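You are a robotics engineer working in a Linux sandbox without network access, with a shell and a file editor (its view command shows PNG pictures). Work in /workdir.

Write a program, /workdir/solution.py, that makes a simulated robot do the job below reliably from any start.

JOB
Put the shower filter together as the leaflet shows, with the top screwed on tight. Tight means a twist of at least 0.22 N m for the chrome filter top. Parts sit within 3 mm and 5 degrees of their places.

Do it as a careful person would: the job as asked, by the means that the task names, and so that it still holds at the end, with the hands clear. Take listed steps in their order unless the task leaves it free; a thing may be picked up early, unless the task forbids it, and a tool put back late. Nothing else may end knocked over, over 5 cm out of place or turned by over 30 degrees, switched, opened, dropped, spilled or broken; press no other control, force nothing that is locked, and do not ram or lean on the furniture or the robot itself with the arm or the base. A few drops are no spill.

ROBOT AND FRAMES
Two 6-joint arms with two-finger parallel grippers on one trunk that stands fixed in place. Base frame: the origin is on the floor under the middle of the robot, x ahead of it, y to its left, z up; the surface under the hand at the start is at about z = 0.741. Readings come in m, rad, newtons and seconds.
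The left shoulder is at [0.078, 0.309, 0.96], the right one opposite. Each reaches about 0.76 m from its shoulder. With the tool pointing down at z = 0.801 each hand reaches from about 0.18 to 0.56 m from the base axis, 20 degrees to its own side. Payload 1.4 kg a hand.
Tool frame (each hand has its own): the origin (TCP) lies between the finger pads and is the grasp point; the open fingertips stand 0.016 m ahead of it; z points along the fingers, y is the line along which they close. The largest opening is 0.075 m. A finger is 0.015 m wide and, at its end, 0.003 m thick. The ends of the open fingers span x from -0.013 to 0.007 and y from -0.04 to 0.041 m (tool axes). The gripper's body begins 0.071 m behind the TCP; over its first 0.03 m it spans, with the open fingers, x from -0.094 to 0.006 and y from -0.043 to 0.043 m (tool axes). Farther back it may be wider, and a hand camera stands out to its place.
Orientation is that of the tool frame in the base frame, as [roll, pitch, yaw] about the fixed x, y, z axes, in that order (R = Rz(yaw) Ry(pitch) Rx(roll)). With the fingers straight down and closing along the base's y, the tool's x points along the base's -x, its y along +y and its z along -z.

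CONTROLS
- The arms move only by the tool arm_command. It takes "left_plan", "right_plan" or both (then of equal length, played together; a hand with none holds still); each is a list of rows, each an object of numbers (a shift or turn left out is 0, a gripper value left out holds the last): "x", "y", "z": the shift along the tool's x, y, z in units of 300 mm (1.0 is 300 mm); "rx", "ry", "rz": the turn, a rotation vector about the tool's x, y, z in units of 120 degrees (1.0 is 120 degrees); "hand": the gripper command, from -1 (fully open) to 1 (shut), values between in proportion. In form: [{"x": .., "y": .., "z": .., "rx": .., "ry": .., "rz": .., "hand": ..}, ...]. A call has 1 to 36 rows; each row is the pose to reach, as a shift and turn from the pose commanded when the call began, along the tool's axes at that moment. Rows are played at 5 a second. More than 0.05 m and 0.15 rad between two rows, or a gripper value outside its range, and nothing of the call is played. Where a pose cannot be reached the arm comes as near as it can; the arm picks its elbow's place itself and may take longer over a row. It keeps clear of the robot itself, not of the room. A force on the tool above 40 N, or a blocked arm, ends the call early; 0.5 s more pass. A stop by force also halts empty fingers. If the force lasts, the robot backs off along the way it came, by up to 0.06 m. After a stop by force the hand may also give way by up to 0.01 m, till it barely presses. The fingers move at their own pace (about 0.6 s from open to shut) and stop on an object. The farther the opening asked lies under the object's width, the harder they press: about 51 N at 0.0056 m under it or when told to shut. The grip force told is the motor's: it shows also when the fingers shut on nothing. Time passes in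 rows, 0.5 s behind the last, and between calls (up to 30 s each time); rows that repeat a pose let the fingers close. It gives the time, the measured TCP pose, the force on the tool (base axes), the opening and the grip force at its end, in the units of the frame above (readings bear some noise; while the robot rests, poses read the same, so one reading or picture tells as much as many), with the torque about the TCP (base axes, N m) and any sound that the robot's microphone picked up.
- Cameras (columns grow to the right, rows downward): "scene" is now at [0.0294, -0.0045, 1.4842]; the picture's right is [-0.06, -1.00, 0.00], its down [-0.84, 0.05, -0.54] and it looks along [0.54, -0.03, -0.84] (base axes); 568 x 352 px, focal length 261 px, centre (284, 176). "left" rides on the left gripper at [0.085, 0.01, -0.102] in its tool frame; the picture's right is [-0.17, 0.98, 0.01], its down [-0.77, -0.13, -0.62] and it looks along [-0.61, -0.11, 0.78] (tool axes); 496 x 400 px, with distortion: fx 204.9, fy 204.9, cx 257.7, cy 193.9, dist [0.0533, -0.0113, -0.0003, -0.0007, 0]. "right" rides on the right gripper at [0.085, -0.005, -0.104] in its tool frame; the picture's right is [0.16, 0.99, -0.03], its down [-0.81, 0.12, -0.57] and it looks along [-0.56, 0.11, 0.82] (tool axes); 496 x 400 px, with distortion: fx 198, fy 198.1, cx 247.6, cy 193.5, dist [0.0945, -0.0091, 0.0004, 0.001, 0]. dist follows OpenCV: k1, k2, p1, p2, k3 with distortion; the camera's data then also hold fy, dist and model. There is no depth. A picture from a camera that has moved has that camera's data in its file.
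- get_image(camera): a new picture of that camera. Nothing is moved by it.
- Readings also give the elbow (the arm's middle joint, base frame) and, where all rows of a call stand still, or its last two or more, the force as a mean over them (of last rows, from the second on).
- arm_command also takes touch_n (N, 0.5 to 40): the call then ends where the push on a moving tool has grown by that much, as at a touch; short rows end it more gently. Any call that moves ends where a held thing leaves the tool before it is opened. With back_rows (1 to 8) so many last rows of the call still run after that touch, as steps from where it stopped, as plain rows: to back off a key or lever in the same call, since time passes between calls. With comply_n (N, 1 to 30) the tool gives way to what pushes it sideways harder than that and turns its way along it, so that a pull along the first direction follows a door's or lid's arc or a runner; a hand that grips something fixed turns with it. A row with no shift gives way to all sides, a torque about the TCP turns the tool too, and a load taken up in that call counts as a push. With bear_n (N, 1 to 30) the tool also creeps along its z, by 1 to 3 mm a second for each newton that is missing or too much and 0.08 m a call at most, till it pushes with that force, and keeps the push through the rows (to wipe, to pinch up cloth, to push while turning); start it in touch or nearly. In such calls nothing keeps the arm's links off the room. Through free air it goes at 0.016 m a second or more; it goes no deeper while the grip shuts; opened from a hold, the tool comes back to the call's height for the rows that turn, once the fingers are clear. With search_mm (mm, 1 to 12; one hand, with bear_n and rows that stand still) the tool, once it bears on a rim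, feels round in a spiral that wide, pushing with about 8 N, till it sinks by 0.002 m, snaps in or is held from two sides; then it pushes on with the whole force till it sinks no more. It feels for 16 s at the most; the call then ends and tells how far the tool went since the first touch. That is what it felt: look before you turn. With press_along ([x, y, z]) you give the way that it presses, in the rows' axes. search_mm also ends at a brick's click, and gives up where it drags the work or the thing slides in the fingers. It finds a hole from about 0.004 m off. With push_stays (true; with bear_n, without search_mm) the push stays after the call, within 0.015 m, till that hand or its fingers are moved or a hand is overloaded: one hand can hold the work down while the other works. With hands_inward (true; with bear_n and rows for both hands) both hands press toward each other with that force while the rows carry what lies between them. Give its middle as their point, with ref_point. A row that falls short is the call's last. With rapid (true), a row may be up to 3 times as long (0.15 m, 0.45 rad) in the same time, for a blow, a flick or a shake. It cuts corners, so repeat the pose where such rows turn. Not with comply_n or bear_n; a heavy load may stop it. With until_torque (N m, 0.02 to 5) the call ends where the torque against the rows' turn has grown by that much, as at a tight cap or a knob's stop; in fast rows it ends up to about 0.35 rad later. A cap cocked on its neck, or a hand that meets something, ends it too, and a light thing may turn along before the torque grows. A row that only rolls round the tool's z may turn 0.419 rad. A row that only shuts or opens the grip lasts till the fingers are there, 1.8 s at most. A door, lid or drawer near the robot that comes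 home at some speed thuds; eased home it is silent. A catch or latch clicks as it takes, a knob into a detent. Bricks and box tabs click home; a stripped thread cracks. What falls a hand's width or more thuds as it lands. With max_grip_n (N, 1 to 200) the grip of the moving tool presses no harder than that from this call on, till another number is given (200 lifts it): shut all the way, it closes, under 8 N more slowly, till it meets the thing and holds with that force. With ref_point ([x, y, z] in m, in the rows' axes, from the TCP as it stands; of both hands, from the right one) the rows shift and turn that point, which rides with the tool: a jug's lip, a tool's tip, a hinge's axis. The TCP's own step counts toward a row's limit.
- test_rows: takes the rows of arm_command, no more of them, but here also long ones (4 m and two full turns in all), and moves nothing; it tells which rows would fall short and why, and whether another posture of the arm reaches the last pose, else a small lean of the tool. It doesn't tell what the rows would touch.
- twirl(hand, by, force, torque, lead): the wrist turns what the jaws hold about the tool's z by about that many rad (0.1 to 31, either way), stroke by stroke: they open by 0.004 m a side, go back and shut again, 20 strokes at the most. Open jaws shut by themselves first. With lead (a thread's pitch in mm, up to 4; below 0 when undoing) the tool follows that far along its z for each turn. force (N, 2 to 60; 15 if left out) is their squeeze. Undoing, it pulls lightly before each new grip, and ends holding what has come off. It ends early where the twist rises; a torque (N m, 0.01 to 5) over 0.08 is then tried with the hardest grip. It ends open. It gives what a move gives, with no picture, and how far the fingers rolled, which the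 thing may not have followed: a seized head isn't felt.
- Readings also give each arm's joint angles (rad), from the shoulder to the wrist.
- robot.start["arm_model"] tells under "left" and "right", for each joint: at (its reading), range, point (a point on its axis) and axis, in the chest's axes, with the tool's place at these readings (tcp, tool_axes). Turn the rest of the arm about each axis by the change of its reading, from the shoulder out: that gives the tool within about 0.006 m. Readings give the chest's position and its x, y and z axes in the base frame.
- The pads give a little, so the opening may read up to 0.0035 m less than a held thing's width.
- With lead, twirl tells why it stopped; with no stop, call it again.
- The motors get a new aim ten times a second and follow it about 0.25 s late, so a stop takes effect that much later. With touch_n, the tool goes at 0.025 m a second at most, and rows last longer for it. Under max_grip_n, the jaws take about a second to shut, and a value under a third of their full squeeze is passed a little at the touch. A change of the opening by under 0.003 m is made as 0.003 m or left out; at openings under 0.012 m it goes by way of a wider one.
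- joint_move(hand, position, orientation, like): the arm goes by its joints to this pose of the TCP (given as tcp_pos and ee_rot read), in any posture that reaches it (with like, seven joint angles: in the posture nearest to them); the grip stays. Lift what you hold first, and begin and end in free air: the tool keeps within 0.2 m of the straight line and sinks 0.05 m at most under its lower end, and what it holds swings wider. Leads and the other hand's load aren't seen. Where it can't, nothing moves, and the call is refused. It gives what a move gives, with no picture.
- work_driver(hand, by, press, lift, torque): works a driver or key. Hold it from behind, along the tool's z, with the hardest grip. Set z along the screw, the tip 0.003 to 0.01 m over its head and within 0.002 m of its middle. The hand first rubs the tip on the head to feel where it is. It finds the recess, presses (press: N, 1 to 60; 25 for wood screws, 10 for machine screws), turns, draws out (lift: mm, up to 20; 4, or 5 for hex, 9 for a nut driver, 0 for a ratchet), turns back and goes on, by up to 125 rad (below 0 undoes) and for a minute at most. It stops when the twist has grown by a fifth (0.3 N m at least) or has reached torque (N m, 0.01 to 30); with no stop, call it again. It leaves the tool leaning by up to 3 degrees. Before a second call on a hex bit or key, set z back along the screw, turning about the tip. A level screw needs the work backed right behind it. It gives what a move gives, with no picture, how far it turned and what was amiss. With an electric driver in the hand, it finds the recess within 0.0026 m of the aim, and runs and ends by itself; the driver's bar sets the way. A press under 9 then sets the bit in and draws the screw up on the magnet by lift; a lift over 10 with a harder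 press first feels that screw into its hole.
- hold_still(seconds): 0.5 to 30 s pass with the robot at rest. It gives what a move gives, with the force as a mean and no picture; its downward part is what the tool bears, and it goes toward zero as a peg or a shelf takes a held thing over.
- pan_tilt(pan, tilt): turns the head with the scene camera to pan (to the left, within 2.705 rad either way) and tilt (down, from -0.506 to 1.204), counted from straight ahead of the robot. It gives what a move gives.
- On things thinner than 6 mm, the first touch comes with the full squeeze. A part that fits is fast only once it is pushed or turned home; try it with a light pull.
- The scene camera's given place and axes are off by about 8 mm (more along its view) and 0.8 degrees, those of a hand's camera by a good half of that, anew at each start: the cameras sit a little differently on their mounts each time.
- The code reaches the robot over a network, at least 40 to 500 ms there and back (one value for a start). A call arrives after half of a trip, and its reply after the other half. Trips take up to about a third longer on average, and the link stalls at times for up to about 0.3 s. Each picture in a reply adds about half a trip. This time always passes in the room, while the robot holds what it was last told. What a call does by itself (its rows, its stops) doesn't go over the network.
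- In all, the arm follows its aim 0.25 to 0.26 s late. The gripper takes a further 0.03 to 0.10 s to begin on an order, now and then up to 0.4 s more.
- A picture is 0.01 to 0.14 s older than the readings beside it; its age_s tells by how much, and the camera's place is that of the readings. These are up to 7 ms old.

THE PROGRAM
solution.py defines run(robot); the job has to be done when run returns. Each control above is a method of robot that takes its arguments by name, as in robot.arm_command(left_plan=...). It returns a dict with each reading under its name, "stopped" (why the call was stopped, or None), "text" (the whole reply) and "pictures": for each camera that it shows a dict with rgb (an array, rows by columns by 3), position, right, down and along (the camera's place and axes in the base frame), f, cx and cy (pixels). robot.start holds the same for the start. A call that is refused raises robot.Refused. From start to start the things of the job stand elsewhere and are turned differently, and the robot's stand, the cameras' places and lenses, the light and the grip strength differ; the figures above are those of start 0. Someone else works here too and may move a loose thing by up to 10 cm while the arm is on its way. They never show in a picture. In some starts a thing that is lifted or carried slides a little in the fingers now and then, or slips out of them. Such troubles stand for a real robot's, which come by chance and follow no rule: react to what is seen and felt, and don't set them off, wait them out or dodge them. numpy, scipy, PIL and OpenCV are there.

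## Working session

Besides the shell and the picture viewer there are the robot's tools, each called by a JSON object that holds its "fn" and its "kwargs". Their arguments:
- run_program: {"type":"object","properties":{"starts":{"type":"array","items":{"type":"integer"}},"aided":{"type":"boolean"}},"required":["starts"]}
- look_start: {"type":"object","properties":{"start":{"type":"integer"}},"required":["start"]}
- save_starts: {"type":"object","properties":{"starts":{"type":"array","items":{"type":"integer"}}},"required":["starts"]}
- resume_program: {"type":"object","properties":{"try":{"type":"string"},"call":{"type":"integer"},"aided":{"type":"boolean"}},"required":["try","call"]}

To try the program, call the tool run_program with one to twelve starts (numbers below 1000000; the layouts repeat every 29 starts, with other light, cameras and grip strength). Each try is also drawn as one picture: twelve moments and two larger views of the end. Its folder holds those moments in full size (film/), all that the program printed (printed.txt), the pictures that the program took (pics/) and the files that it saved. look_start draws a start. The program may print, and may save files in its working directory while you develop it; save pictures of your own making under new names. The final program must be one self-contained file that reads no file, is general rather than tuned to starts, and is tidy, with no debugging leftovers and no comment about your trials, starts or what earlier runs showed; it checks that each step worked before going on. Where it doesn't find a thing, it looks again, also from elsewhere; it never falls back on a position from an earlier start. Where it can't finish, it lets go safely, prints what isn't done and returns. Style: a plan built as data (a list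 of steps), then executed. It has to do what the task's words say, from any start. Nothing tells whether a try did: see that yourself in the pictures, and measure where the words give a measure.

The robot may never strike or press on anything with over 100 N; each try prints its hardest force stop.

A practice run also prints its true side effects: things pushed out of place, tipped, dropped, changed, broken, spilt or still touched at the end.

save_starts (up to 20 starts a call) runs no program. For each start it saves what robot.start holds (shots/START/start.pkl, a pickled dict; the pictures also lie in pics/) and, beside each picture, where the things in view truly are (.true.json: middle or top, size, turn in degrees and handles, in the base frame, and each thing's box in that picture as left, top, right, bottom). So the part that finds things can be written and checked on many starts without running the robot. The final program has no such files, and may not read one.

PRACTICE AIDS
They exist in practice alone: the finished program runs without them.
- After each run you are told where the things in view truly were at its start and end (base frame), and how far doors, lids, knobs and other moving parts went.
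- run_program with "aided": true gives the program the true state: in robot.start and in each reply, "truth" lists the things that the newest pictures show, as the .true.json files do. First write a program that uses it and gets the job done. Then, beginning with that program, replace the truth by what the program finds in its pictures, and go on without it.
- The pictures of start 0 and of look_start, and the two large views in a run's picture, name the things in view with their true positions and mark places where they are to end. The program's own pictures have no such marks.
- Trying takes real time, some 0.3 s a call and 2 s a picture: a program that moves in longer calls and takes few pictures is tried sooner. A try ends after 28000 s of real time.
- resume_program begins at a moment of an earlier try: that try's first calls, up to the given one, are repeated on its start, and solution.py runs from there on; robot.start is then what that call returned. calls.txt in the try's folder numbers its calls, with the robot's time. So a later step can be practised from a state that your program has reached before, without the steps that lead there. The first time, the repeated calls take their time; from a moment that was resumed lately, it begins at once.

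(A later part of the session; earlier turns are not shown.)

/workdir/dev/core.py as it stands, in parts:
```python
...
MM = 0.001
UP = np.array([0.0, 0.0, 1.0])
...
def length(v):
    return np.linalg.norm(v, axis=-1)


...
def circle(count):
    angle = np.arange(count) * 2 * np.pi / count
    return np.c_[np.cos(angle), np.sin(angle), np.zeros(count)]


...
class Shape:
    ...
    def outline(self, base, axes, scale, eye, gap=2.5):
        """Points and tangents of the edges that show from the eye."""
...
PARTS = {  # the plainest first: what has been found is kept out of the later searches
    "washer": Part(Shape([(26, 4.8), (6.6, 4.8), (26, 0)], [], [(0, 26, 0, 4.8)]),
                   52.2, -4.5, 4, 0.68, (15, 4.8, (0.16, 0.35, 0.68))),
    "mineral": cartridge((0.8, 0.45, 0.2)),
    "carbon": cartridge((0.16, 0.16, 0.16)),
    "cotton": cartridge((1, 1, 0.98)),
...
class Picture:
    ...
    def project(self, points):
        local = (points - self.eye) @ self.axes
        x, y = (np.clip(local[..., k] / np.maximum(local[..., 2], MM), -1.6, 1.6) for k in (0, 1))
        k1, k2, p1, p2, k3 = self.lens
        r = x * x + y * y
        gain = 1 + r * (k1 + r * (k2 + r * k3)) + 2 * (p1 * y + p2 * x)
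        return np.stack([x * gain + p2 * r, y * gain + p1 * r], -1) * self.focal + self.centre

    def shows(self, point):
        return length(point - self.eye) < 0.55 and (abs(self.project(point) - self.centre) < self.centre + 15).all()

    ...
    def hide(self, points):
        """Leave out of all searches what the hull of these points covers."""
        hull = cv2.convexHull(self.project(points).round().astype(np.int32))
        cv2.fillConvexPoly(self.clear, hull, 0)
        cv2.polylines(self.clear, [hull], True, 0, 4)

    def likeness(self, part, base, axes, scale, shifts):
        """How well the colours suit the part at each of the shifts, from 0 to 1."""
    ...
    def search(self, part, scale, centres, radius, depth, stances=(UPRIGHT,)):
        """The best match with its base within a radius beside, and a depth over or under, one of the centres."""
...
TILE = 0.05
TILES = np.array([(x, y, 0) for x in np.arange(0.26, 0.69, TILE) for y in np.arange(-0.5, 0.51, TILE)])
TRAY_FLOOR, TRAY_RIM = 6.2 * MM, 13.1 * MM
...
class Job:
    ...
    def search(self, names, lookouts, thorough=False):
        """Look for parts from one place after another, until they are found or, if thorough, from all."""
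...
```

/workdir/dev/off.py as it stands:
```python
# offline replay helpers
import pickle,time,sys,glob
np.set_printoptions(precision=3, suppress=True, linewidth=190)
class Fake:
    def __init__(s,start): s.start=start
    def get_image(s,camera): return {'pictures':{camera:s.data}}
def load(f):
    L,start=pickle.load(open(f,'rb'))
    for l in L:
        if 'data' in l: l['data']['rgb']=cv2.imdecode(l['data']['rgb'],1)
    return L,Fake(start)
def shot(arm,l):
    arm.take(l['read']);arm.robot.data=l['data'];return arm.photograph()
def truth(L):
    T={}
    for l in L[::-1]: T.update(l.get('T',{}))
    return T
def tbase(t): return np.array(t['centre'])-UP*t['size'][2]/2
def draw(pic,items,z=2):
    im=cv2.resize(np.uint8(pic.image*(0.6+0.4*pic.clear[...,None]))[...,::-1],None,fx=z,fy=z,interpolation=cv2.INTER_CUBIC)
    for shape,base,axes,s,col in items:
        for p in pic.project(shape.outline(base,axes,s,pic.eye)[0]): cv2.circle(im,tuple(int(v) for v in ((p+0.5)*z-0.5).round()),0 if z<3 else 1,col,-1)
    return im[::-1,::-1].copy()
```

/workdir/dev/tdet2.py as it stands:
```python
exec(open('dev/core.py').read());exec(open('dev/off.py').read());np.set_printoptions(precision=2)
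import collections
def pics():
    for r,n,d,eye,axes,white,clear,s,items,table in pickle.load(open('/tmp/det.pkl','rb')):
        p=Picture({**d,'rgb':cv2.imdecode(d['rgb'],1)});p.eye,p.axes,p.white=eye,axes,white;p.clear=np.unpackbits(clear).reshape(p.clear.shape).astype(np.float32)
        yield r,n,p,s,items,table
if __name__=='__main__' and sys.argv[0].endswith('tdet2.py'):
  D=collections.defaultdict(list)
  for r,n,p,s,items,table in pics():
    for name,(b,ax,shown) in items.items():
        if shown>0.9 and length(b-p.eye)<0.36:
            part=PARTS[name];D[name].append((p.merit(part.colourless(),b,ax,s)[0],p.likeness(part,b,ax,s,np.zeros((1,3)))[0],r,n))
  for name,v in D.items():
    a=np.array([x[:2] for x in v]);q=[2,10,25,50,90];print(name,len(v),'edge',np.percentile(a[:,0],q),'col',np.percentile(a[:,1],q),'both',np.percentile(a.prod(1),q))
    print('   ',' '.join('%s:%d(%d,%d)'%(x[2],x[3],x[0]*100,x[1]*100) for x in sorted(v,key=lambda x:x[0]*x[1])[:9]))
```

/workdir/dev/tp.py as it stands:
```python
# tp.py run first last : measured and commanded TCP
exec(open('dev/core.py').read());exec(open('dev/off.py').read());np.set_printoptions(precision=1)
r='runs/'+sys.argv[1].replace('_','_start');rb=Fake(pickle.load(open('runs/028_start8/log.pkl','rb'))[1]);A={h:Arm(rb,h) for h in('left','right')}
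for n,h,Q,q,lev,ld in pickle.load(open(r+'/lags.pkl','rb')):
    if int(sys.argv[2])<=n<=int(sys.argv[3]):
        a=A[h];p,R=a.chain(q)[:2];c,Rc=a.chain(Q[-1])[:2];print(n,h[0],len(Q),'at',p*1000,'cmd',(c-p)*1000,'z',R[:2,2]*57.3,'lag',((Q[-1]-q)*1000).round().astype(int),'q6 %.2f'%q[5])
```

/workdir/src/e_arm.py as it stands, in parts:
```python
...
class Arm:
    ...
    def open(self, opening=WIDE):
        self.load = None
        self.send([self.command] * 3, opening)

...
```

View /workdir/view/b.png

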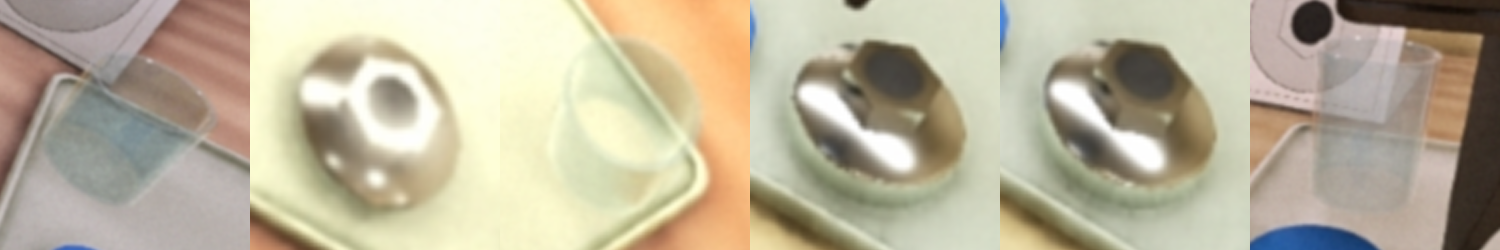

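View /workdir/view/a.png

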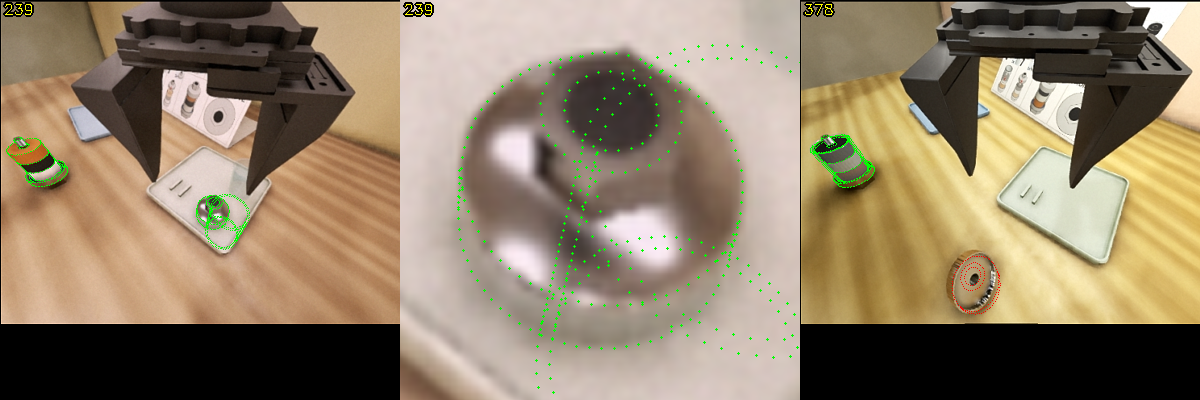

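```bash
cd /workdir && export OMP_NUM_THREADS=1 OPENBLAS_NUM_THREADS=1 && grep " > " runs/037_start1[2457]/trace.txt | cut -c1-140; cat > /tmp/a.py <<'E'
import pickle,sys,numpy as np
for r,a in (('037_start12',426),('037_start17',440)):
  for l in pickle.load(open(f'runs/{r}/log.pkl','rb'))[0]:
    if l['n']>a:
        T=l['T'];print(l['n'],'fresh'*({'top','foot'}<=l['seen']),T['top']['yaw'],T['foot']['yaw'],(T['top']['yaw']-T['foot']['yaw'])%360,T['foot']['tilt'],'%.1f'%(1000*np.linalg.norm(np.subtract(T['top']['centre'],T['foot']['centre']))))
  print(T['top'],T['foot']['size'])
E
python3 /tmp/a.py; python3 dev/tp.py 037_12 578 592
```

```text
runs/037_start14/trace.txt:78 > stopped in row 8 (right hand): the held thing left the tool; the commanded pose is now the measured one
runs/037_start14/trace.txt:101 > stopped in row 5 (left hand): the held thing left the tool; the commanded pose is now the measured one
428 fresh -93.0 85.0 182.0 0 54.0
430 fresh -93.0 85.0 182.0 0 54.0
433 fresh -93.0 85.0 182.0 0 54.0
441 fresh -102.0 76.0 182.0 35 53.3
444 fresh -102.0 76.0 182.0 35 53.3
446 fresh -102.0 76.0 182.0 35 53.3
500 fresh -123.0 134.0 103.0 37 53.2
502 fresh -123.0 134.0 103.0 37 53.2
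551 fresh -140.0 154.0 66.0 37 52.5
554 fresh -140.0 154.0 66.0 37 52.5
587 fresh -177.0 164.0 19.0 1 53.0
593 fresh -177.0 164.0 19.0 0 53.0
595 fresh -177.0 164.0 19.0 0 53.0
{'name': 'chrome filter top', 'centre': [0.339, 0.002, 0.839], 'size': [0.058, 0.058, 0.036], 'yaw': -177.0, 'tilt': 0, 'foot_top_z': [0.821, 0.857]} [0.059, 0.059, 0.102]
442 fresh 37.0 166.0 231.0 0 51.0
444 fresh 37.0 166.0 231.0 0 51.0
447 fresh 37.0 166.0 231.0 0 51.0
455 fresh 25.0 163.0 222.0 36 50.8
458 fresh 25.0 163.0 222.0 36 50.8
460 fresh 25.0 163.0 222.0 36 50.8
482 fresh -50.0 85.0 225.0 0 51.0
488 fresh -50.0 85.0 225.0 0 51.0
490 fresh -50.0 85.0 225.0 0 51.0
{'name': 'chrome filter top', 'centre': [0.331, -0.003, 0.845], 'size': [0.058, 0.058, 0.036], 'yaw': -50.0, 'tilt': 0, 'foot_top_z': [0.827, 0.863]} [0.059, 0.059, 0.102]
578 r 1 at [311.7 -65.5 835.1] cmd [-2.  1.  1.] z [-4.2 35. ] lag [-10  11  -1   7 -20  70] q6 0.21
579 r 1 at [311.7 -65.7 834.9] cmd [-2.   1.2  1.2] z [-4.2 35.1] lag [ -8  10  -3   9 -17  71] q6 0.22
580 r 2 at [311.5 -65.3 835.1] cmd [ 0.2 -0.4 -0.2] z [-4.2 35. ] lag [-2  1  1 -1 -2  3] q6 0.21
581 l 2 at [293.7 -29.4 775.5] cmd [ 2.8 -0.6  0.7] z [  0.5 -45.3] lag [  0  -1   0  -6   2 -38] q6 -0.48
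582 l 3 at [294.5 -29.3 775.7] cmd [ 2.  -0.7  0.5] z [  0.4 -45.3] lag [  0   0   0  -7   4 -13] q6 -0.50
583 l 8 at [300.3  20.  817.5] cmd [-2.6  3.   2.3] z [  1.1 -45. ] lag [ -7 -16   9  15 -12  -6] q6 -0.63
584 l 21 at [282.  423.8 967.6] cmd [ 0.7  3.6 -1.6] z [11.   4.1] lag [-6  9 -2 -7  7  4] q6 0.04
585 r 2 at [310.5 -64.6 834.7] cmd [ 0.7 -0.5  0.3] z [-4.8 35.6] lag [  6  -8   1   0  17 -13] q6 0.04
586 r 11 at [332.6  13.3 855.9] cmd [0.8 0.1 6.3] z [2.1 2.6] lag [  2  -8 -13  16   9   2] q6 0.04
588 r 4 at [333.   14.  839.4] cmd [-0.5 -0.4  3.7] z [2.3 2.8] lag [ 4 -5 -6 13 11  4] q6 0.04
589 r 4 at [333.3  14.6 838.6] cmd [-1.2 -1.4 -3. ] z [2.3 2.9] lag [ 4  0 13 -9 11  4] q6 0.04
590 r 2 at [333.5  14.3 838.7] cmd [-0.2  0.3 -0.1] z [2.3 2.9] lag [ 1  0  1 -2  0 -1] q6 0.04
591 r 3 at [333.5  14.3 838.7] cmd [-0.2  0.3 -0.1] z [2.3 2.9] lag [ 1  0  1 -2  0 -1] q6 0.04
592 r 12 at [306.  -44.4 843.7] cmd [-3.  -2.8 -5.1] z [14.5 26.7] lag [ -4   3  19 -15  -9  -6] q6 -0.26
```

```bash
cd /workdir && cat > dev/tst.py <<'E'
# strokes summary
import sys,glob,re,numpy as np
for a in sys.argv[1:]:
  for f in sorted(glob.glob(f'runs/{a}_*/trace.txt')):
    s=open(f).read()
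    if 'stroked' not in s: continue
    print(f[5:-10],'levels',' '.join('%s(%s)'%(m[0],m[1].split()[-1]) for m in re.findall(r'level top (\S+) seat \S+ ?(?:top\[(.*?)\])?',s) if m[1]) or re.findall(r'level top (\S+)',s),re.findall(r'scale \S+',s)[-1:])
    out=[]
    for blk in re.findall(r' stroke\n(.*?)stroked (\S+)',s,re.S):
        R=re.findall(r'q6 \S+ lag (\S+) tq (\S+) \[(.*?)\]',blk[0]);d=np.array([[0,0]]+[r[2].split()[:2] for r in R],float);st=np.hypot(*np.diff(d,axis=0).T)
        out.append('%d:tq%d l%d d%.0f s%.1f'%(len(R),100*max(float(r[1]) for r in R),max(int(r[0]) for r in R),np.hypot(*d.T).max(),st.max()))
    print('  ',' | '.join(out));print('   last',[(r[0],r[1],round(float(x),1)) for r,x in zip(R,st)][-4:],'wrench',' '.join(re.findall(r'tq (\S+)',s[s.find('wrench'):])[-9:]))
E
python3 dev/tst.py 030 037
```

```text
030_start8 levels 85.5(89.) 86.0(89.) ['scale 1.019']
   8:tq11 l27 d4 s1.4 | 8:tq11 l22 d5 s1.8 | 8:tq10 l25 d5 s2.1 | 8:tq9 l24 d5 s2.7 | 8:tq9 l25 d6 s2.3 | 8:tq8 l25 d4 s1.8 | 3:tq22 l39 d11 s5.9
   last [('39', '0.22', 0.9), ('38', '0.22', 4.7), ('37', '0.18', 5.9)] wrench 0.55 0.07
037_start12 levels 91.0(89.) 88.0(87.) 87.5(86.) ['scale 0.960']
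   8:tq9 l26 d5 s1.3 | 8:tq8 l25 d3 s1.1 | 7:tq10 l28 d10 s3.3
   last [('24', '0.04', 2.9), ('16', '0.10', 2.2), ('13', '0.07', 2.2), ('9', '0.07', 3.3)] wrench 0.37 0.48 0.42 0.47 0.46 0.45 0.55 0.53 -0.09
037_start14 levels 92.0(92.) 86.0(88.) 86.0(88.) ['scale 1.009']
   8:tq11 l19 d3 s3.3 | 8:tq11 l18 d3 s2.8 | 8:tq11 l19 d3 s3.5 | 8:tq10 l17 d3 s2.6 | 8:tq10 l21 d4 s2.5 | 8:tq32 l38 d7 s3.3 | 2:tq22 l33 d11 s5.7
   last [('33', '0.21', 5.1), ('31', '0.22', 5.7)] wrench 0.41 0.44 0.48 0.58 0.63 0.11
037_start15 levels 92.5(92.) 86.0(86.) 86.0(86.) ['scale 0.987']
   8:tq9 l20 d6 s1.9 | 8:tq13 l18 d7 s1.8 | 8:tq12 l21 d8 s2.1 | 8:tq12 l20 d7 s1.7 | 8:tq11 l22 d6 s1.9 | 8:tq11 l22 d7 s1.9 | 8:tq10 l22 d7 s2.4 | 8:tq28 l35 d9 s3.8
   last [('14', '0.12', 0.9), ('17', '0.08', 1.7), ('35', '0.26', 2.5), ('31', '0.29', 3.8)] wrench 0.51 0.43 0.46 0.53 0.52 0.05
037_start17 levels 90.5(89.) 86.5(85.) 86.5(85.) ['scale 0.961']
   8:tq9 l17 d3 s1.6 | 8:tq10 l22 d4 s1.4 | 8:tq11 l20 d5 s1.5 | 8:tq9 l22 d5 s1.6 | 8:tq10 l18 d4 s1.3 | 6:tq23 l36 d11 s4.7
   last [('31', '0.15', 2.3), ('32', '0.23', 3.0), ('34', '0.23', 1.9), ('36', '0.20', 4.7)] wrench 0.33 0.47 0.40 0.36 0.50 0.51 0.64 0.03
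```

```bash
cd /workdir && export OMP_NUM_THREADS=1 OPENBLAS_NUM_THREADS=1 && sed -i 's/ or k>26//' dev/tdet.py && python3 dev/tdet.py 025 028 037 && cat > dev/tfp.py <<'E'
exec(open('dev/tdet2.py').read())
name=sys.argv[1];exec(sys.argv[2] if len(sys.argv)>2 else '');part=PARTS[name];TP=[];FP=[]
for i,(r,n,p,s,items,table) in enumerate(pics()):
    if name not in items: continue
    for k,(b,ax,sh) in items.items():
        if k==name:
            if sh>0.6 and length(b-p.eye)<0.36: m=p.search(part,s,[b],3*MM,0);TP.append((m.merit,p.likeness(part,m.base,m.axes,s,np.zeros((1,3)))[0],r,n))
        p.hide(PARTS[k].shape.outline(b,ax,s,p.eye)[0])
    if i%2==0:
        m=p.search(part,s,[t for t in TILES+(table+TRAY_FLOOR)*UP if p.shows(t) and length(t[:2]-[.325,0])>.07],TILE/2,0.008);FP.append((m.merit,p.likeness(part,m.base,m.axes,s,np.zeros((1,3)))[0],r,n))
f=lambda v:' '.join('%s:%d(%d,c%d)'%(x[2],x[3],x[0]*100,x[1]*100) for x in v)
print('true',len(TP),np.percentile([x[0] for x in TP],[5,10,25,50]),f(sorted(TP)[:8]));print('false',len(FP),np.percentile([x[0] for x in FP],[50,75,90,95]),f(sorted(FP)[::-1][:6]))
E
(python3 dev/tfp.py shell > /tmp/o1 &  python3 dev/tfp.py top "PARTS['top'].mark=(5,39,(0.2,0.2,0.2))" > /tmp/o2; wait); cat /tmp/o1 /tmp/o2
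```

```text
510
Still running in the background as job /tmp/bash_jobs.1000/78ec60cbd81b (pid 7146).
```

```bash
cat /tmp/o1 /tmp/o2; cd /workdir; grep -h "MOVED foot" runs/02[68]_*/trace.txt | grep -v "t 0" | head -5; grep -h "level shell [0-9]" runs/0[23]*/trace.txt | awk '{print $4,$9}' | tr '\n' ';'
```

```text
true 77 [0.54 0.63 0.73 0.85] 037_16:229(43,c46) 037_16:245(47,c52) 028_2:23(49,c49) 025_6:30(52,c63) 037_16:52(54,c87) 037_16:50(61,c85) 025_7:51(61,c97) 028_2:229(62,c66)
false 159 [0.4  0.51 0.65 0.82] 037_16:47(116,c79) 037_14:28(91,c100) 028_9:16(87,c96) 037_17:243(86,c70) 037_15:19(85,c100) 028_8:23(84,c100)
true 122 [0.03 0.13 0.92 1.01] 037_15:47(0,c0) 037_15:249(0,c0) 037_15:92(0,c0) 028_5:294(0,c0) 028_9:236(0,c1) 028_8:269(1,c1) 025_7:228(3,c3) 028_9:275(4,c5)
false 137 [0.4  0.49 0.65 0.76] 028_9:236(95,c100) 028_5:57(95,c100) 028_9:12(87,c99) 028_2:453(87,c100) 028_9:16(84,c99) 028_9:31(80,c99)
102 MOVED foot [0.322, -0.003, 0.792] [0.318, -0.013, 0.796] t 12
104 MOVED foot [0.318, -0.013, 0.796] [0.322, -0.004, 0.792] t 1
83 MOVED foot [0.329, 0.009, 0.791] [0.335, 0.014, 0.794] t 8
90 MOVED foot [0.324, 0.004, 0.798] [0.329, 0.01, 0.801] t 8
578 MOVED foot [0.259, -0.031, 0.788] [0.267, -0.022, 0.791] t 14
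25.3 24.];24.3 27.];23.8 23.];27.3 26.];24.3 25.];24.8 23.];27.8 25.];24.3 24.];25.8 25.];25.3 24.];24.3 24.];
```

```bash
cd /workdir && export OMP_NUM_THREADS=1 OPENBLAS_NUM_THREADS=1 && cat > dev/tfp2.py <<'E'
exec(open('dev/tdet2.py').read())
want={tuple(a.split(':')[:2]):a.split(':')[2] for a in sys.argv[1:]};ims=[]
for r,n,p,s,items,table in pics():
    if (r,str(n)) in want:
        name=want[r,str(n)]
        for k,(b,ax,sh) in items.items(): p.hide(PARTS[k].shape.outline(b,ax,s,p.eye)[0])
        m=p.search(PARTS[name],s,[t for t in TILES+(table+TRAY_FLOOR)*UP if p.shows(t) and length(t[:2]-[.325,0])>.07],TILE/2,0.008)
        px=p.project(PARTS[name].shape.outline(m.base,m.axes,s,p.eye)[0]);c=(px.max(0)+px.min(0))/2;k=-300/((px.max(0)-px.min(0)).max()*2)
        M=np.array([[k,0,150-k*c[0]],[0,k,150-k*c[1]]]);im=cv2.warpAffine(np.uint8(p.image*(0.7+0.3*p.clear[...,None]))[...,::-1],M,(300,300),flags=cv2.INTER_CUBIC)
        for q in px@M[:,:2].T+M[:,2]: cv2.circle(im,tuple(int(v) for v in q.round()),0,(0,0,255),-1)
        cv2.putText(im,f'{r}:{n}',(3,14),0,0.5,(0,255,255),1);ims.append(im);print(r,n,m.base-table*UP,'tilt %.0f'%np.degrees(np.arccos(m.axes[2,2])),'shown %.2f support %.2f'%(m.shown,m.support))
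while len(ims)%5: ims.append(0*ims[0])
cv2.imwrite('view/a.png',np.vstack([np.hstack(ims[i:i+5]) for i in range(0,len(ims),5)]))
E
python3 dev/tfp2.py 037_16:47:shell 037_14:28:shell 028_9:16:shell 037_17:243:shell 037_15:19:shell 028_8:23:shell 028_5:57:top 028_9:12:top 028_2:453:top 028_9:31:top
```

```text
028_2 453 [ 0.36 -0.14  0.02] tilt 3 shown 0.73 support 0.26
028_5 57 [ 0.67 -0.43  0.  ] tilt 6 shown 0.64 support 0.53
028_8 23 [ 0.43 -0.23  0.  ] tilt 2 shown 0.58 support 0.52
028_9 12 [0.69 0.2  0.  ] tilt 9 shown 1.00 support 0.57
028_9 16 [ 0.5   0.28 -0.01] tilt 4 shown 0.50 support 0.48
028_9 31 [0.7 0.2 0. ] tilt 11 shown 1.00 support 0.43
037_14 28 [0.48 0.21 0.  ] tilt 1 shown 0.67 support 0.35
037_15 19 [ 0.45 -0.2   0.03] tilt 6 shown 0.58 support 0.46
037_16 47 [ 0.52 -0.34 -0.02] tilt 9 shown 0.70 support 0.72
037_17 243 [0.55 0.24 0.02] tilt 11 shown 1.00 support 0.48
```

View /workdir/view/a.png

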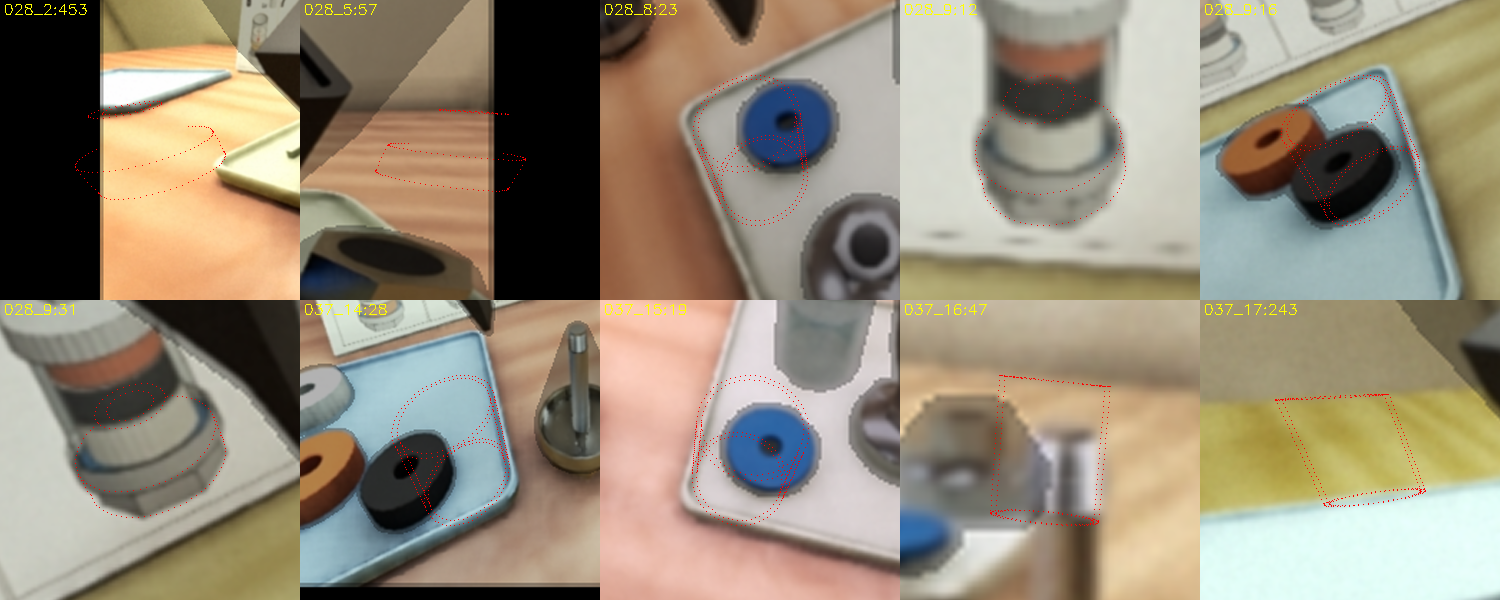

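```bash
cd /workdir && wc -l src/*.py && cat src/a_head.py src/b_parts.py src/c_picture.py
```

```text
   72 src/a_head.py
   83 src/b_parts.py
  154 src/c_picture.py
   35 src/d_leaflet.py
  293 src/e_arm.py
  199 src/f_world.py
  430 src/g_job.py
   42 src/h_run.py
 1308 total
"""Put the shower filter together as the leaflet shows and screw its top on tight.

The head camera reads the order of the cartridges from the leaflet. The hand cameras find the parts
by their outlines, and each sighting also refines a model of how the arms differ from their readings.
The foot is stood where both hands reach it and the parts are threaded on under the camera's eye.
The top is run down on the table, then tightened while the other hand holds the foot.
"""
import itertools
from contextlib import suppress
from dataclasses import dataclass, replace

import cv2
import numpy as np
from scipy.linalg import block_diag
from scipy.spatial.transform import Rotation

MM = 0.001
UP = np.array([0.0, 0.0, 1.0])
UPRIGHT = np.eye(3)
NOMINAL_TABLE = 0.741


class Setback(Exception):
    """A step did not work out; it may be tried again."""


# ---------------------------------------------------------------- geometry

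def unit(v):
    return v / np.maximum(np.linalg.norm(v, axis=-1, keepdims=True), 1e-12)


def length(v):
    return np.linalg.norm(v, axis=-1)


def turn(vector):
    return cv2.Rodrigues(np.array(vector, float))[0]


def turn_vector(matrix):
    return Rotation.from_matrix(matrix).as_rotvec()


def frame(axes):
    """The rotation nearest to three rounded axes."""
    u, _, v = np.linalg.svd(np.array(axes, float).T)
    return u @ v


def levelling(axis):
    """The rotation vector that stands this axis upright."""
    return unit(np.cross(axis, UP)) * np.arccos(np.clip(axis[2], -1, 1))


def tool_axes(heading, lean=0.0, roll=0.0):
    """Fingers down, leaning toward the heading and closing across it, then rolled."""
    return turn(heading * UP) @ turn([0, -lean, 0]) @ np.diag([-1.0, 1.0, -1.0]) @ turn(roll * UP)


def circle(count):
    angle = np.arange(count) * 2 * np.pi / count
    return np.c_[np.cos(angle), np.sin(angle), np.zeros(count)]


def patch(radius, step, first=UPRIGHT[0], second=UPRIGHT[1]):
    """A square grid of shifts in the plane of two directions."""
    ticks = step * np.arange(-np.ceil(radius / step), np.ceil(radius / step) + 1)
    a, b = np.meshgrid(ticks, ticks)
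    return a.reshape(-1, 1) * first + b.reshape(-1, 1) * second


# ---------------------------------------------------------------- the parts

@dataclass
class Shape:
    """A round body, in mm at nominal size, with its base at height 0."""
    rings: list   # edges: (radius, height)
    walls: list   # cylinders seen in silhouette: (radius, bottom, top)
    solids: list  # tubes that hide what is behind them: (bore, radius, bottom, top)

    @property
    def radius(self):
        return max(r for r, _ in self.rings)

    @property
    def height(self):
        return max(z for _, z in self.rings)

    def carrying(self, other, level):
        return Shape(self.rings + [(r, z + level) for r, z in other.rings],
                     self.walls + [(r, a + level, b + level) for r, a, b in other.walls],
                     self.solids + [(i, r, a + level, b + level) for i, r, a, b in other.solids])

    def outline(self, base, axes, scale, eye, gap=2.5):
        """Points and tangents of the edges that show from the eye."""
        eye = (eye - base) @ axes / (scale * MM)
        points, tangents = [], []
        for radius, z in self.rings:
            around = circle(max(12, int(2 * np.pi * radius / gap)))
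            points.append(radius * around + z * UP)
            tangents.append(np.cross(UP, around))
        for (radius, bottom, top), side in itertools.product(self.walls, (1, -1)):
            angle = np.arctan2(eye[1], eye[0]) + side * np.arccos(min(1, radius / length(eye[:2])))
            z = np.arange(bottom + gap / 2, top, gap)[:, None]
            points.append(radius * turn(angle * UP)[:, 0] + z * UP)
            tangents.append(np.ones_like(z) * side * UP)
        points, tangents = np.vstack(points), np.vstack(tangents)
        ray, shown = eye - points, np.ones(len(points), bool)
        closest = -(points * ray)[:, :2].sum(1) / length(ray[:, :2]) ** 2
        for bore, radius, bottom, top in self.solids:
            enter, leave = np.sort((np.array([[bottom + 0.3], [top - 0.3]]) - points[:, 2]) / ray[:, 2], 0).clip(0)
            off_axis = [length((points + t[:, None] * ray)[:, :2]) for t in (closest.clip(enter, leave), enter, leave)]
            shown &= (leave <= enter) | (off_axis[0] > radius - 0.3) | (np.maximum(*off_axis[1:]) < bore)
        return base + points[shown] @ axes.T * scale * MM, tangents[shown] @ axes.T


@dataclass
class Part:
    shape: Shape
    width: float       # between the fingers, mm
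    fingertips: float  # their height over the part's base, mm
    squeeze: float     # N
    crispness: float   # how well its outline scores when it is in plain view
    mark: tuple = ()   # a ring of one colour on it: radius, height, shares of white
    tint: float = 0    # of clear plastic: the share of red that it takes out of what lies behind it

    def colourless(self):
        return replace(self, mark=(), tint=0)


def cartridge(colour):
    shape = Shape([(22.2, 21.3), (6.3, 21.3), (22.2, 0)], [(22.2, 0, 21.3)], [(0, 22.2, 0, 21.3)])
    return Part(shape, 44.4, 7, 14, 0.68, (14, 21.3, colour))


PARTS = {  # the plainest first: what has been found is kept out of the later searches
    "washer": Part(Shape([(26, 4.8), (6.6, 4.8), (26, 0)], [], [(0, 26, 0, 4.8)]),
                   52.2, -4.5, 4, 0.68, (15, 4.8, (0.16, 0.35, 0.68))),
    "mineral": cartridge((0.8, 0.45, 0.2)),
    "carbon": cartridge((0.16, 0.16, 0.16)),
    "cotton": cartridge((1, 1, 0.98)),
    "foot": Part(Shape([(30, 28), (30, 17), (4.7, 104), (5.5, 92)], [(30, 17, 28), (5.5, 26, 103)],
                       [(27.5, 30, 17, 28), (0, 30, 17, 20), (0, 5.5, 20, 103)]), 11, 62, 40, 0.48),
    "top": Part(Shape([(9.25, 39), (14, 39), (29.2, 17), (29.5, 0)], [(29.5, 0, 17)],
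                      [(0, 29.2, 0, 17), (0, 20, 17, 22), (0, 13.8, 17, 39)]),
                59, 5, 25, 0.45, (5, 39, (0.11, 0.11, 0.11))),
    "shell": Part(Shape([(26.5, 66), (24, 66), (26.5, 0), (24, 0)], [(26.5, 0, 66), (24, 0, 66)], []),
                  52.5, 18, 25, 0.27, tint=0.15),
}
CARTRIDGES = ("mineral", "cotton", "carbon")
CUP_FLOOR, CUP_RIM, ROD_TIP = 20.0, 28.0, 104.0  # mm over the foot's base
TOP_LOOSE, TOP_HOME = 92.0, 85.5                 # the top's base at the thread's start and end


# ---------------------------------------------------------------- pictures

def sample(image, pixels):
    flat = pixels.reshape(-1, pixels.shape[-2], 2).astype(np.float32)
    values = cv2.remap(image, flat, None, cv2.INTER_LINEAR, borderMode=cv2.BORDER_CONSTANT)
    return values.reshape(pixels.shape[:-1] + image.shape[2:])


@dataclass
class Match:
    """A shape's pose as fitted to a picture."""
    base: np.ndarray
    axes: np.ndarray
    spread: np.ndarray  # covariance of the shift of its base and of its turn
    support: float      # share of the outline in view that lies on edges
    shown: float        # share of the outline that is in view
    merit: float


class Picture:
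    def __init__(self, data):
        self.image = cv2.GaussianBlur(np.asarray(data["rgb"], np.float32), (0, 0), 0.6)
        self.focal = np.array([data["f"], data.get("fy", data["f"])])
        self.centre = np.array([data["cx"], data["cy"]]) - 0.5
        self.lens = np.array(data.get("dist", np.zeros(5)), float)
        self.eye = np.array(data["position"], float)
        self.axes = frame([data["right"], data["down"], data["along"]])
        self.white = np.percentile(self.image, 97, axis=(0, 1))
        self.clear = np.pad(np.ones(np.array(self.image.shape[:2]) - 6, np.float32), 3)
        gx, gy = (cv2.Sobel(self.image, cv2.CV_32F, *order) / 8 for order in ((1, 0), (0, 1)))
        xx, yy, xy = (gx * gx).mean(2), (gy * gy).mean(2), (gx * gy).mean(2)
        level = xx + yy + 25 + 0.5 * cv2.GaussianBlur(xx + yy, (0, 0), 2)
        self.edges = np.dstack([xx - yy, 2 * xy]) / level[..., None]

    def project(self, points):
        local = (points - self.eye) @ self.axes
        x, y = (np.clip(local[..., k] / np.maximum(local[..., 2], MM), -1.6, 1.6) for k in (0, 1))
        k1, k2, p1, p2, k3 = self.lens
        r = x * x + y * y
        gain = 1 + r * (k1 + r * (k2 + r * k3)) + 2 * (p1 * y + p2 * x)
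        return np.stack([x * gain + p2 * r, y * gain + p1 * r], -1) * self.focal + self.centre

    def shows(self, point):
        return length(point - self.eye) < 0.55 and (abs(self.project(point) - self.centre) < self.centre + 15).all()

    def normals(self, points, tangents):
        pixels = self.project(points)
        return pixels, unit(self.project(points + 0.1 * MM * tangents) - pixels)[:, ::-1] * [1, -1]

    def hide(self, points):
        """Leave out of all searches what the hull of these points covers."""
        hull = cv2.convexHull(self.project(points).round().astype(np.int32))
        cv2.fillConvexPoly(self.clear, hull, 0)
        cv2.polylines(self.clear, [hull], True, 0, 4)

    def likeness(self, part, base, axes, scale, shifts):
        """How well the colours suit the part at each of the shifts, from 0 to 1."""
        if part.mark and (self.eye - base) @ axes[:, 2] > (part.mark[1] + 25) * MM:
            radius, height, colour = part.mark
            pixels = self.project(base + (radius * circle(10) + height * UP) @ axes.T * scale * MM + shifts[:, None])
            seen = sample(self.image, pixels) / self.white
            light = (seen.mean(-1, keepdims=True) / np.mean(colour)).clip(0.5, 1.3)
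            wrong = np.log((seen / light + 0.25) / np.add(colour, 0.25))
            good = np.exp(-(wrong.std(-1) / 0.26) ** 6 - (wrong.mean(-1) / 0.36) ** 6)
        elif part.tint:
            wall = Shape([], [np.mean(part.shape.walls, 0)], [])
            points, tangents = wall.outline(base, axes, scale, self.eye, gap=5)
            pixels, across = self.project(points + shifts[:, None]), 3.2 * self.normals(points, tangents)[1]
            step = np.log((sample(self.image, pixels + across) + 10) / (sample(self.image, pixels - across) + 10))
            good = (1.3 * np.exp(-((step @ [-1, 0.6, 0.4] - part.tint) / 0.125) ** 6)).clip(0, 1)
        else:
            return np.ones(len(shifts))
        clear = sample(self.clear, pixels)
        return (good * clear).sum(1) / np.maximum(clear.sum(1), 0.4 * clear.shape[1])

    def merit(self, part, base, axes, scale, shifts=np.zeros((1, 3))):
        """About 1 where the part is, far less elsewhere."""
        pose = base, axes, scale, shifts
        return self.scores(part.shape, *pose) / part.crispness * self.likeness(part, *pose)

    def scores(self, shape, base, axes, scale, shifts):
        """How well the outline lies along edges at each of the shifts."""
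        points, tangents = shape.outline(base, axes, scale, self.eye, gap=4)
        _, n = self.normals(points, tangents)
        pixels = self.project(points + shifts[:, None])
        edges, clear = sample(self.edges, pixels), sample(self.clear, pixels)
        along = edges[..., 0] * (n[:, 0] ** 2 - n[:, 1] ** 2) + edges[..., 1] * 2 * n[:, 0] * n[:, 1]
        return (along * clear).sum(1) / np.maximum(clear.sum(1), 0.7 * len(points))

    def nearest_edges(self, pixels, normals, reach, shade=None):
        """Offset along each normal to the nearest edge, and its weight; shade picks one kind of edge."""
        ticks = np.arange(-np.ceil(2 * reach) - 1, np.ceil(2 * reach) + 1.01, 0.5)
        line = pixels[:, None] + ticks[:, None] * normals[:, None]
        sideways = (normals[:, ::-1] * [1, -1])[:, None]
        profile = sum(sample(self.image, line + k * sideways) for k in (-1, 0, 1)) / 3
        step = profile[:, 2:] - profile[:, :-2]
        size = np.sqrt((step * step).mean(-1)) if shade is None else np.maximum(step @ shade, 0)
        before, here, after = size[:, :-2], size[:, 1:-1], size[:, 2:]
        ticks = ticks[2:-2]
        offset = ticks + 0.25 * (after - before) / np.maximum(2 * here - before - after, 1e-6)
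        merit = ((here >= before) & (here > after)) * np.sqrt(here) * np.exp(-0.5 * (ticks / reach) ** 2)
        best = np.arange(len(pixels)), merit.argmax(1)
        found = merit[best] > 0
        return np.where(found, offset[best], 0), found * here[best] ** 2 / (here[best] ** 2 + 25)

    def fit_points(self, points, tangents, pivot, doubt, reaches, shade=None):
        """The shift and turn about the pivot that lay these points onto edges; the rows of doubt are likely ones."""
        move, firmness = np.zeros(6), np.linalg.inv(doubt.T @ doubt)
        for reach in reaches:
            rotation = turn(move[3:])
            arms = (points - pivot) @ rotation.T
            moved = pivot + move[:3] + arms
            pixels, normals = self.normals(moved, tangents @ rotation.T)
            shown = sample(self.clear, pixels) > 0.9
            offset, weight = self.nearest_edges(pixels, normals, reach, shade)
            weight *= shown
            slope = np.stack([((self.project(moved + 1e-4 * e) - pixels) * normals).sum(1) / 1e-4 for e in UPRIGHT], 1)
            slope = np.c_[slope, np.cross(arms, slope)]
            miss = offset
            for tolerance in (1, 0.6, 0.4, 0.3):
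                weighted = slope.T * weight / (1 + (miss / (tolerance * reach)) ** 2)
                spread = np.linalg.inv(weighted @ slope + firmness)
                change = spread @ (weighted @ offset - firmness @ move)
                miss = offset - slope @ change
            move += change
        return move, spread, weight[abs(miss) < 0.9].sum() / max(shown.sum(), 1), shown.mean()

    def fit(self, part, base, axes, scale, doubt):
        """Fit a part whose outline lies within a few pixels of where this pose has it."""
        for reaches in ((2.5, 1.5), (1.2, 1)):
            points, tangents = part.shape.outline(base, axes, scale, self.eye)
            move, spread, support, shown = self.fit_points(points, tangents, base, doubt, reaches)
            base, axes = base + move[:3], turn(move[3:]) @ axes
        return Match(base, axes, spread, support, shown, self.merit(part, base, axes, scale)[0])

    def best_fit(self, part, scale, leads, doubt=np.diag(np.repeat([0.015, 0.07], 3))):
        """The best that can be made of some leads: (merit, base, axes)."""
        leads = sorted(leads, key=lambda lead: -lead[0])[:4]
        return max((self.fit(part, base, axes, scale, doubt) for _, base, axes in leads), key=lambda m: m.merit)

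    def search(self, part, scale, centres, radius, depth, stances=(UPRIGHT,)):
        """The best match with its base within a radius beside, and a depth over or under, one of the centres."""
        leads = []
        for centre, axes in itertools.product(centres, stances):
            ray = centre - self.eye
            shifts = patch(radius, 1.6 * length(ray) / self.focal[0])
            layers = round(depth / max(abs(ray[2]), 0.08) / 0.04)
            bases = [centre + ray * 0.04 * layer for layer in range(-layers, layers + 1)]
            merits = np.array([self.merit(part, base, axes, scale, shifts) for base in bases])
            layer, shift = np.unravel_index(merits.argmax(), merits.shape)
            leads.append((merits.max(), bases[layer] + shifts[shift], axes))
        return self.best_fit(part, scale, leads)
```

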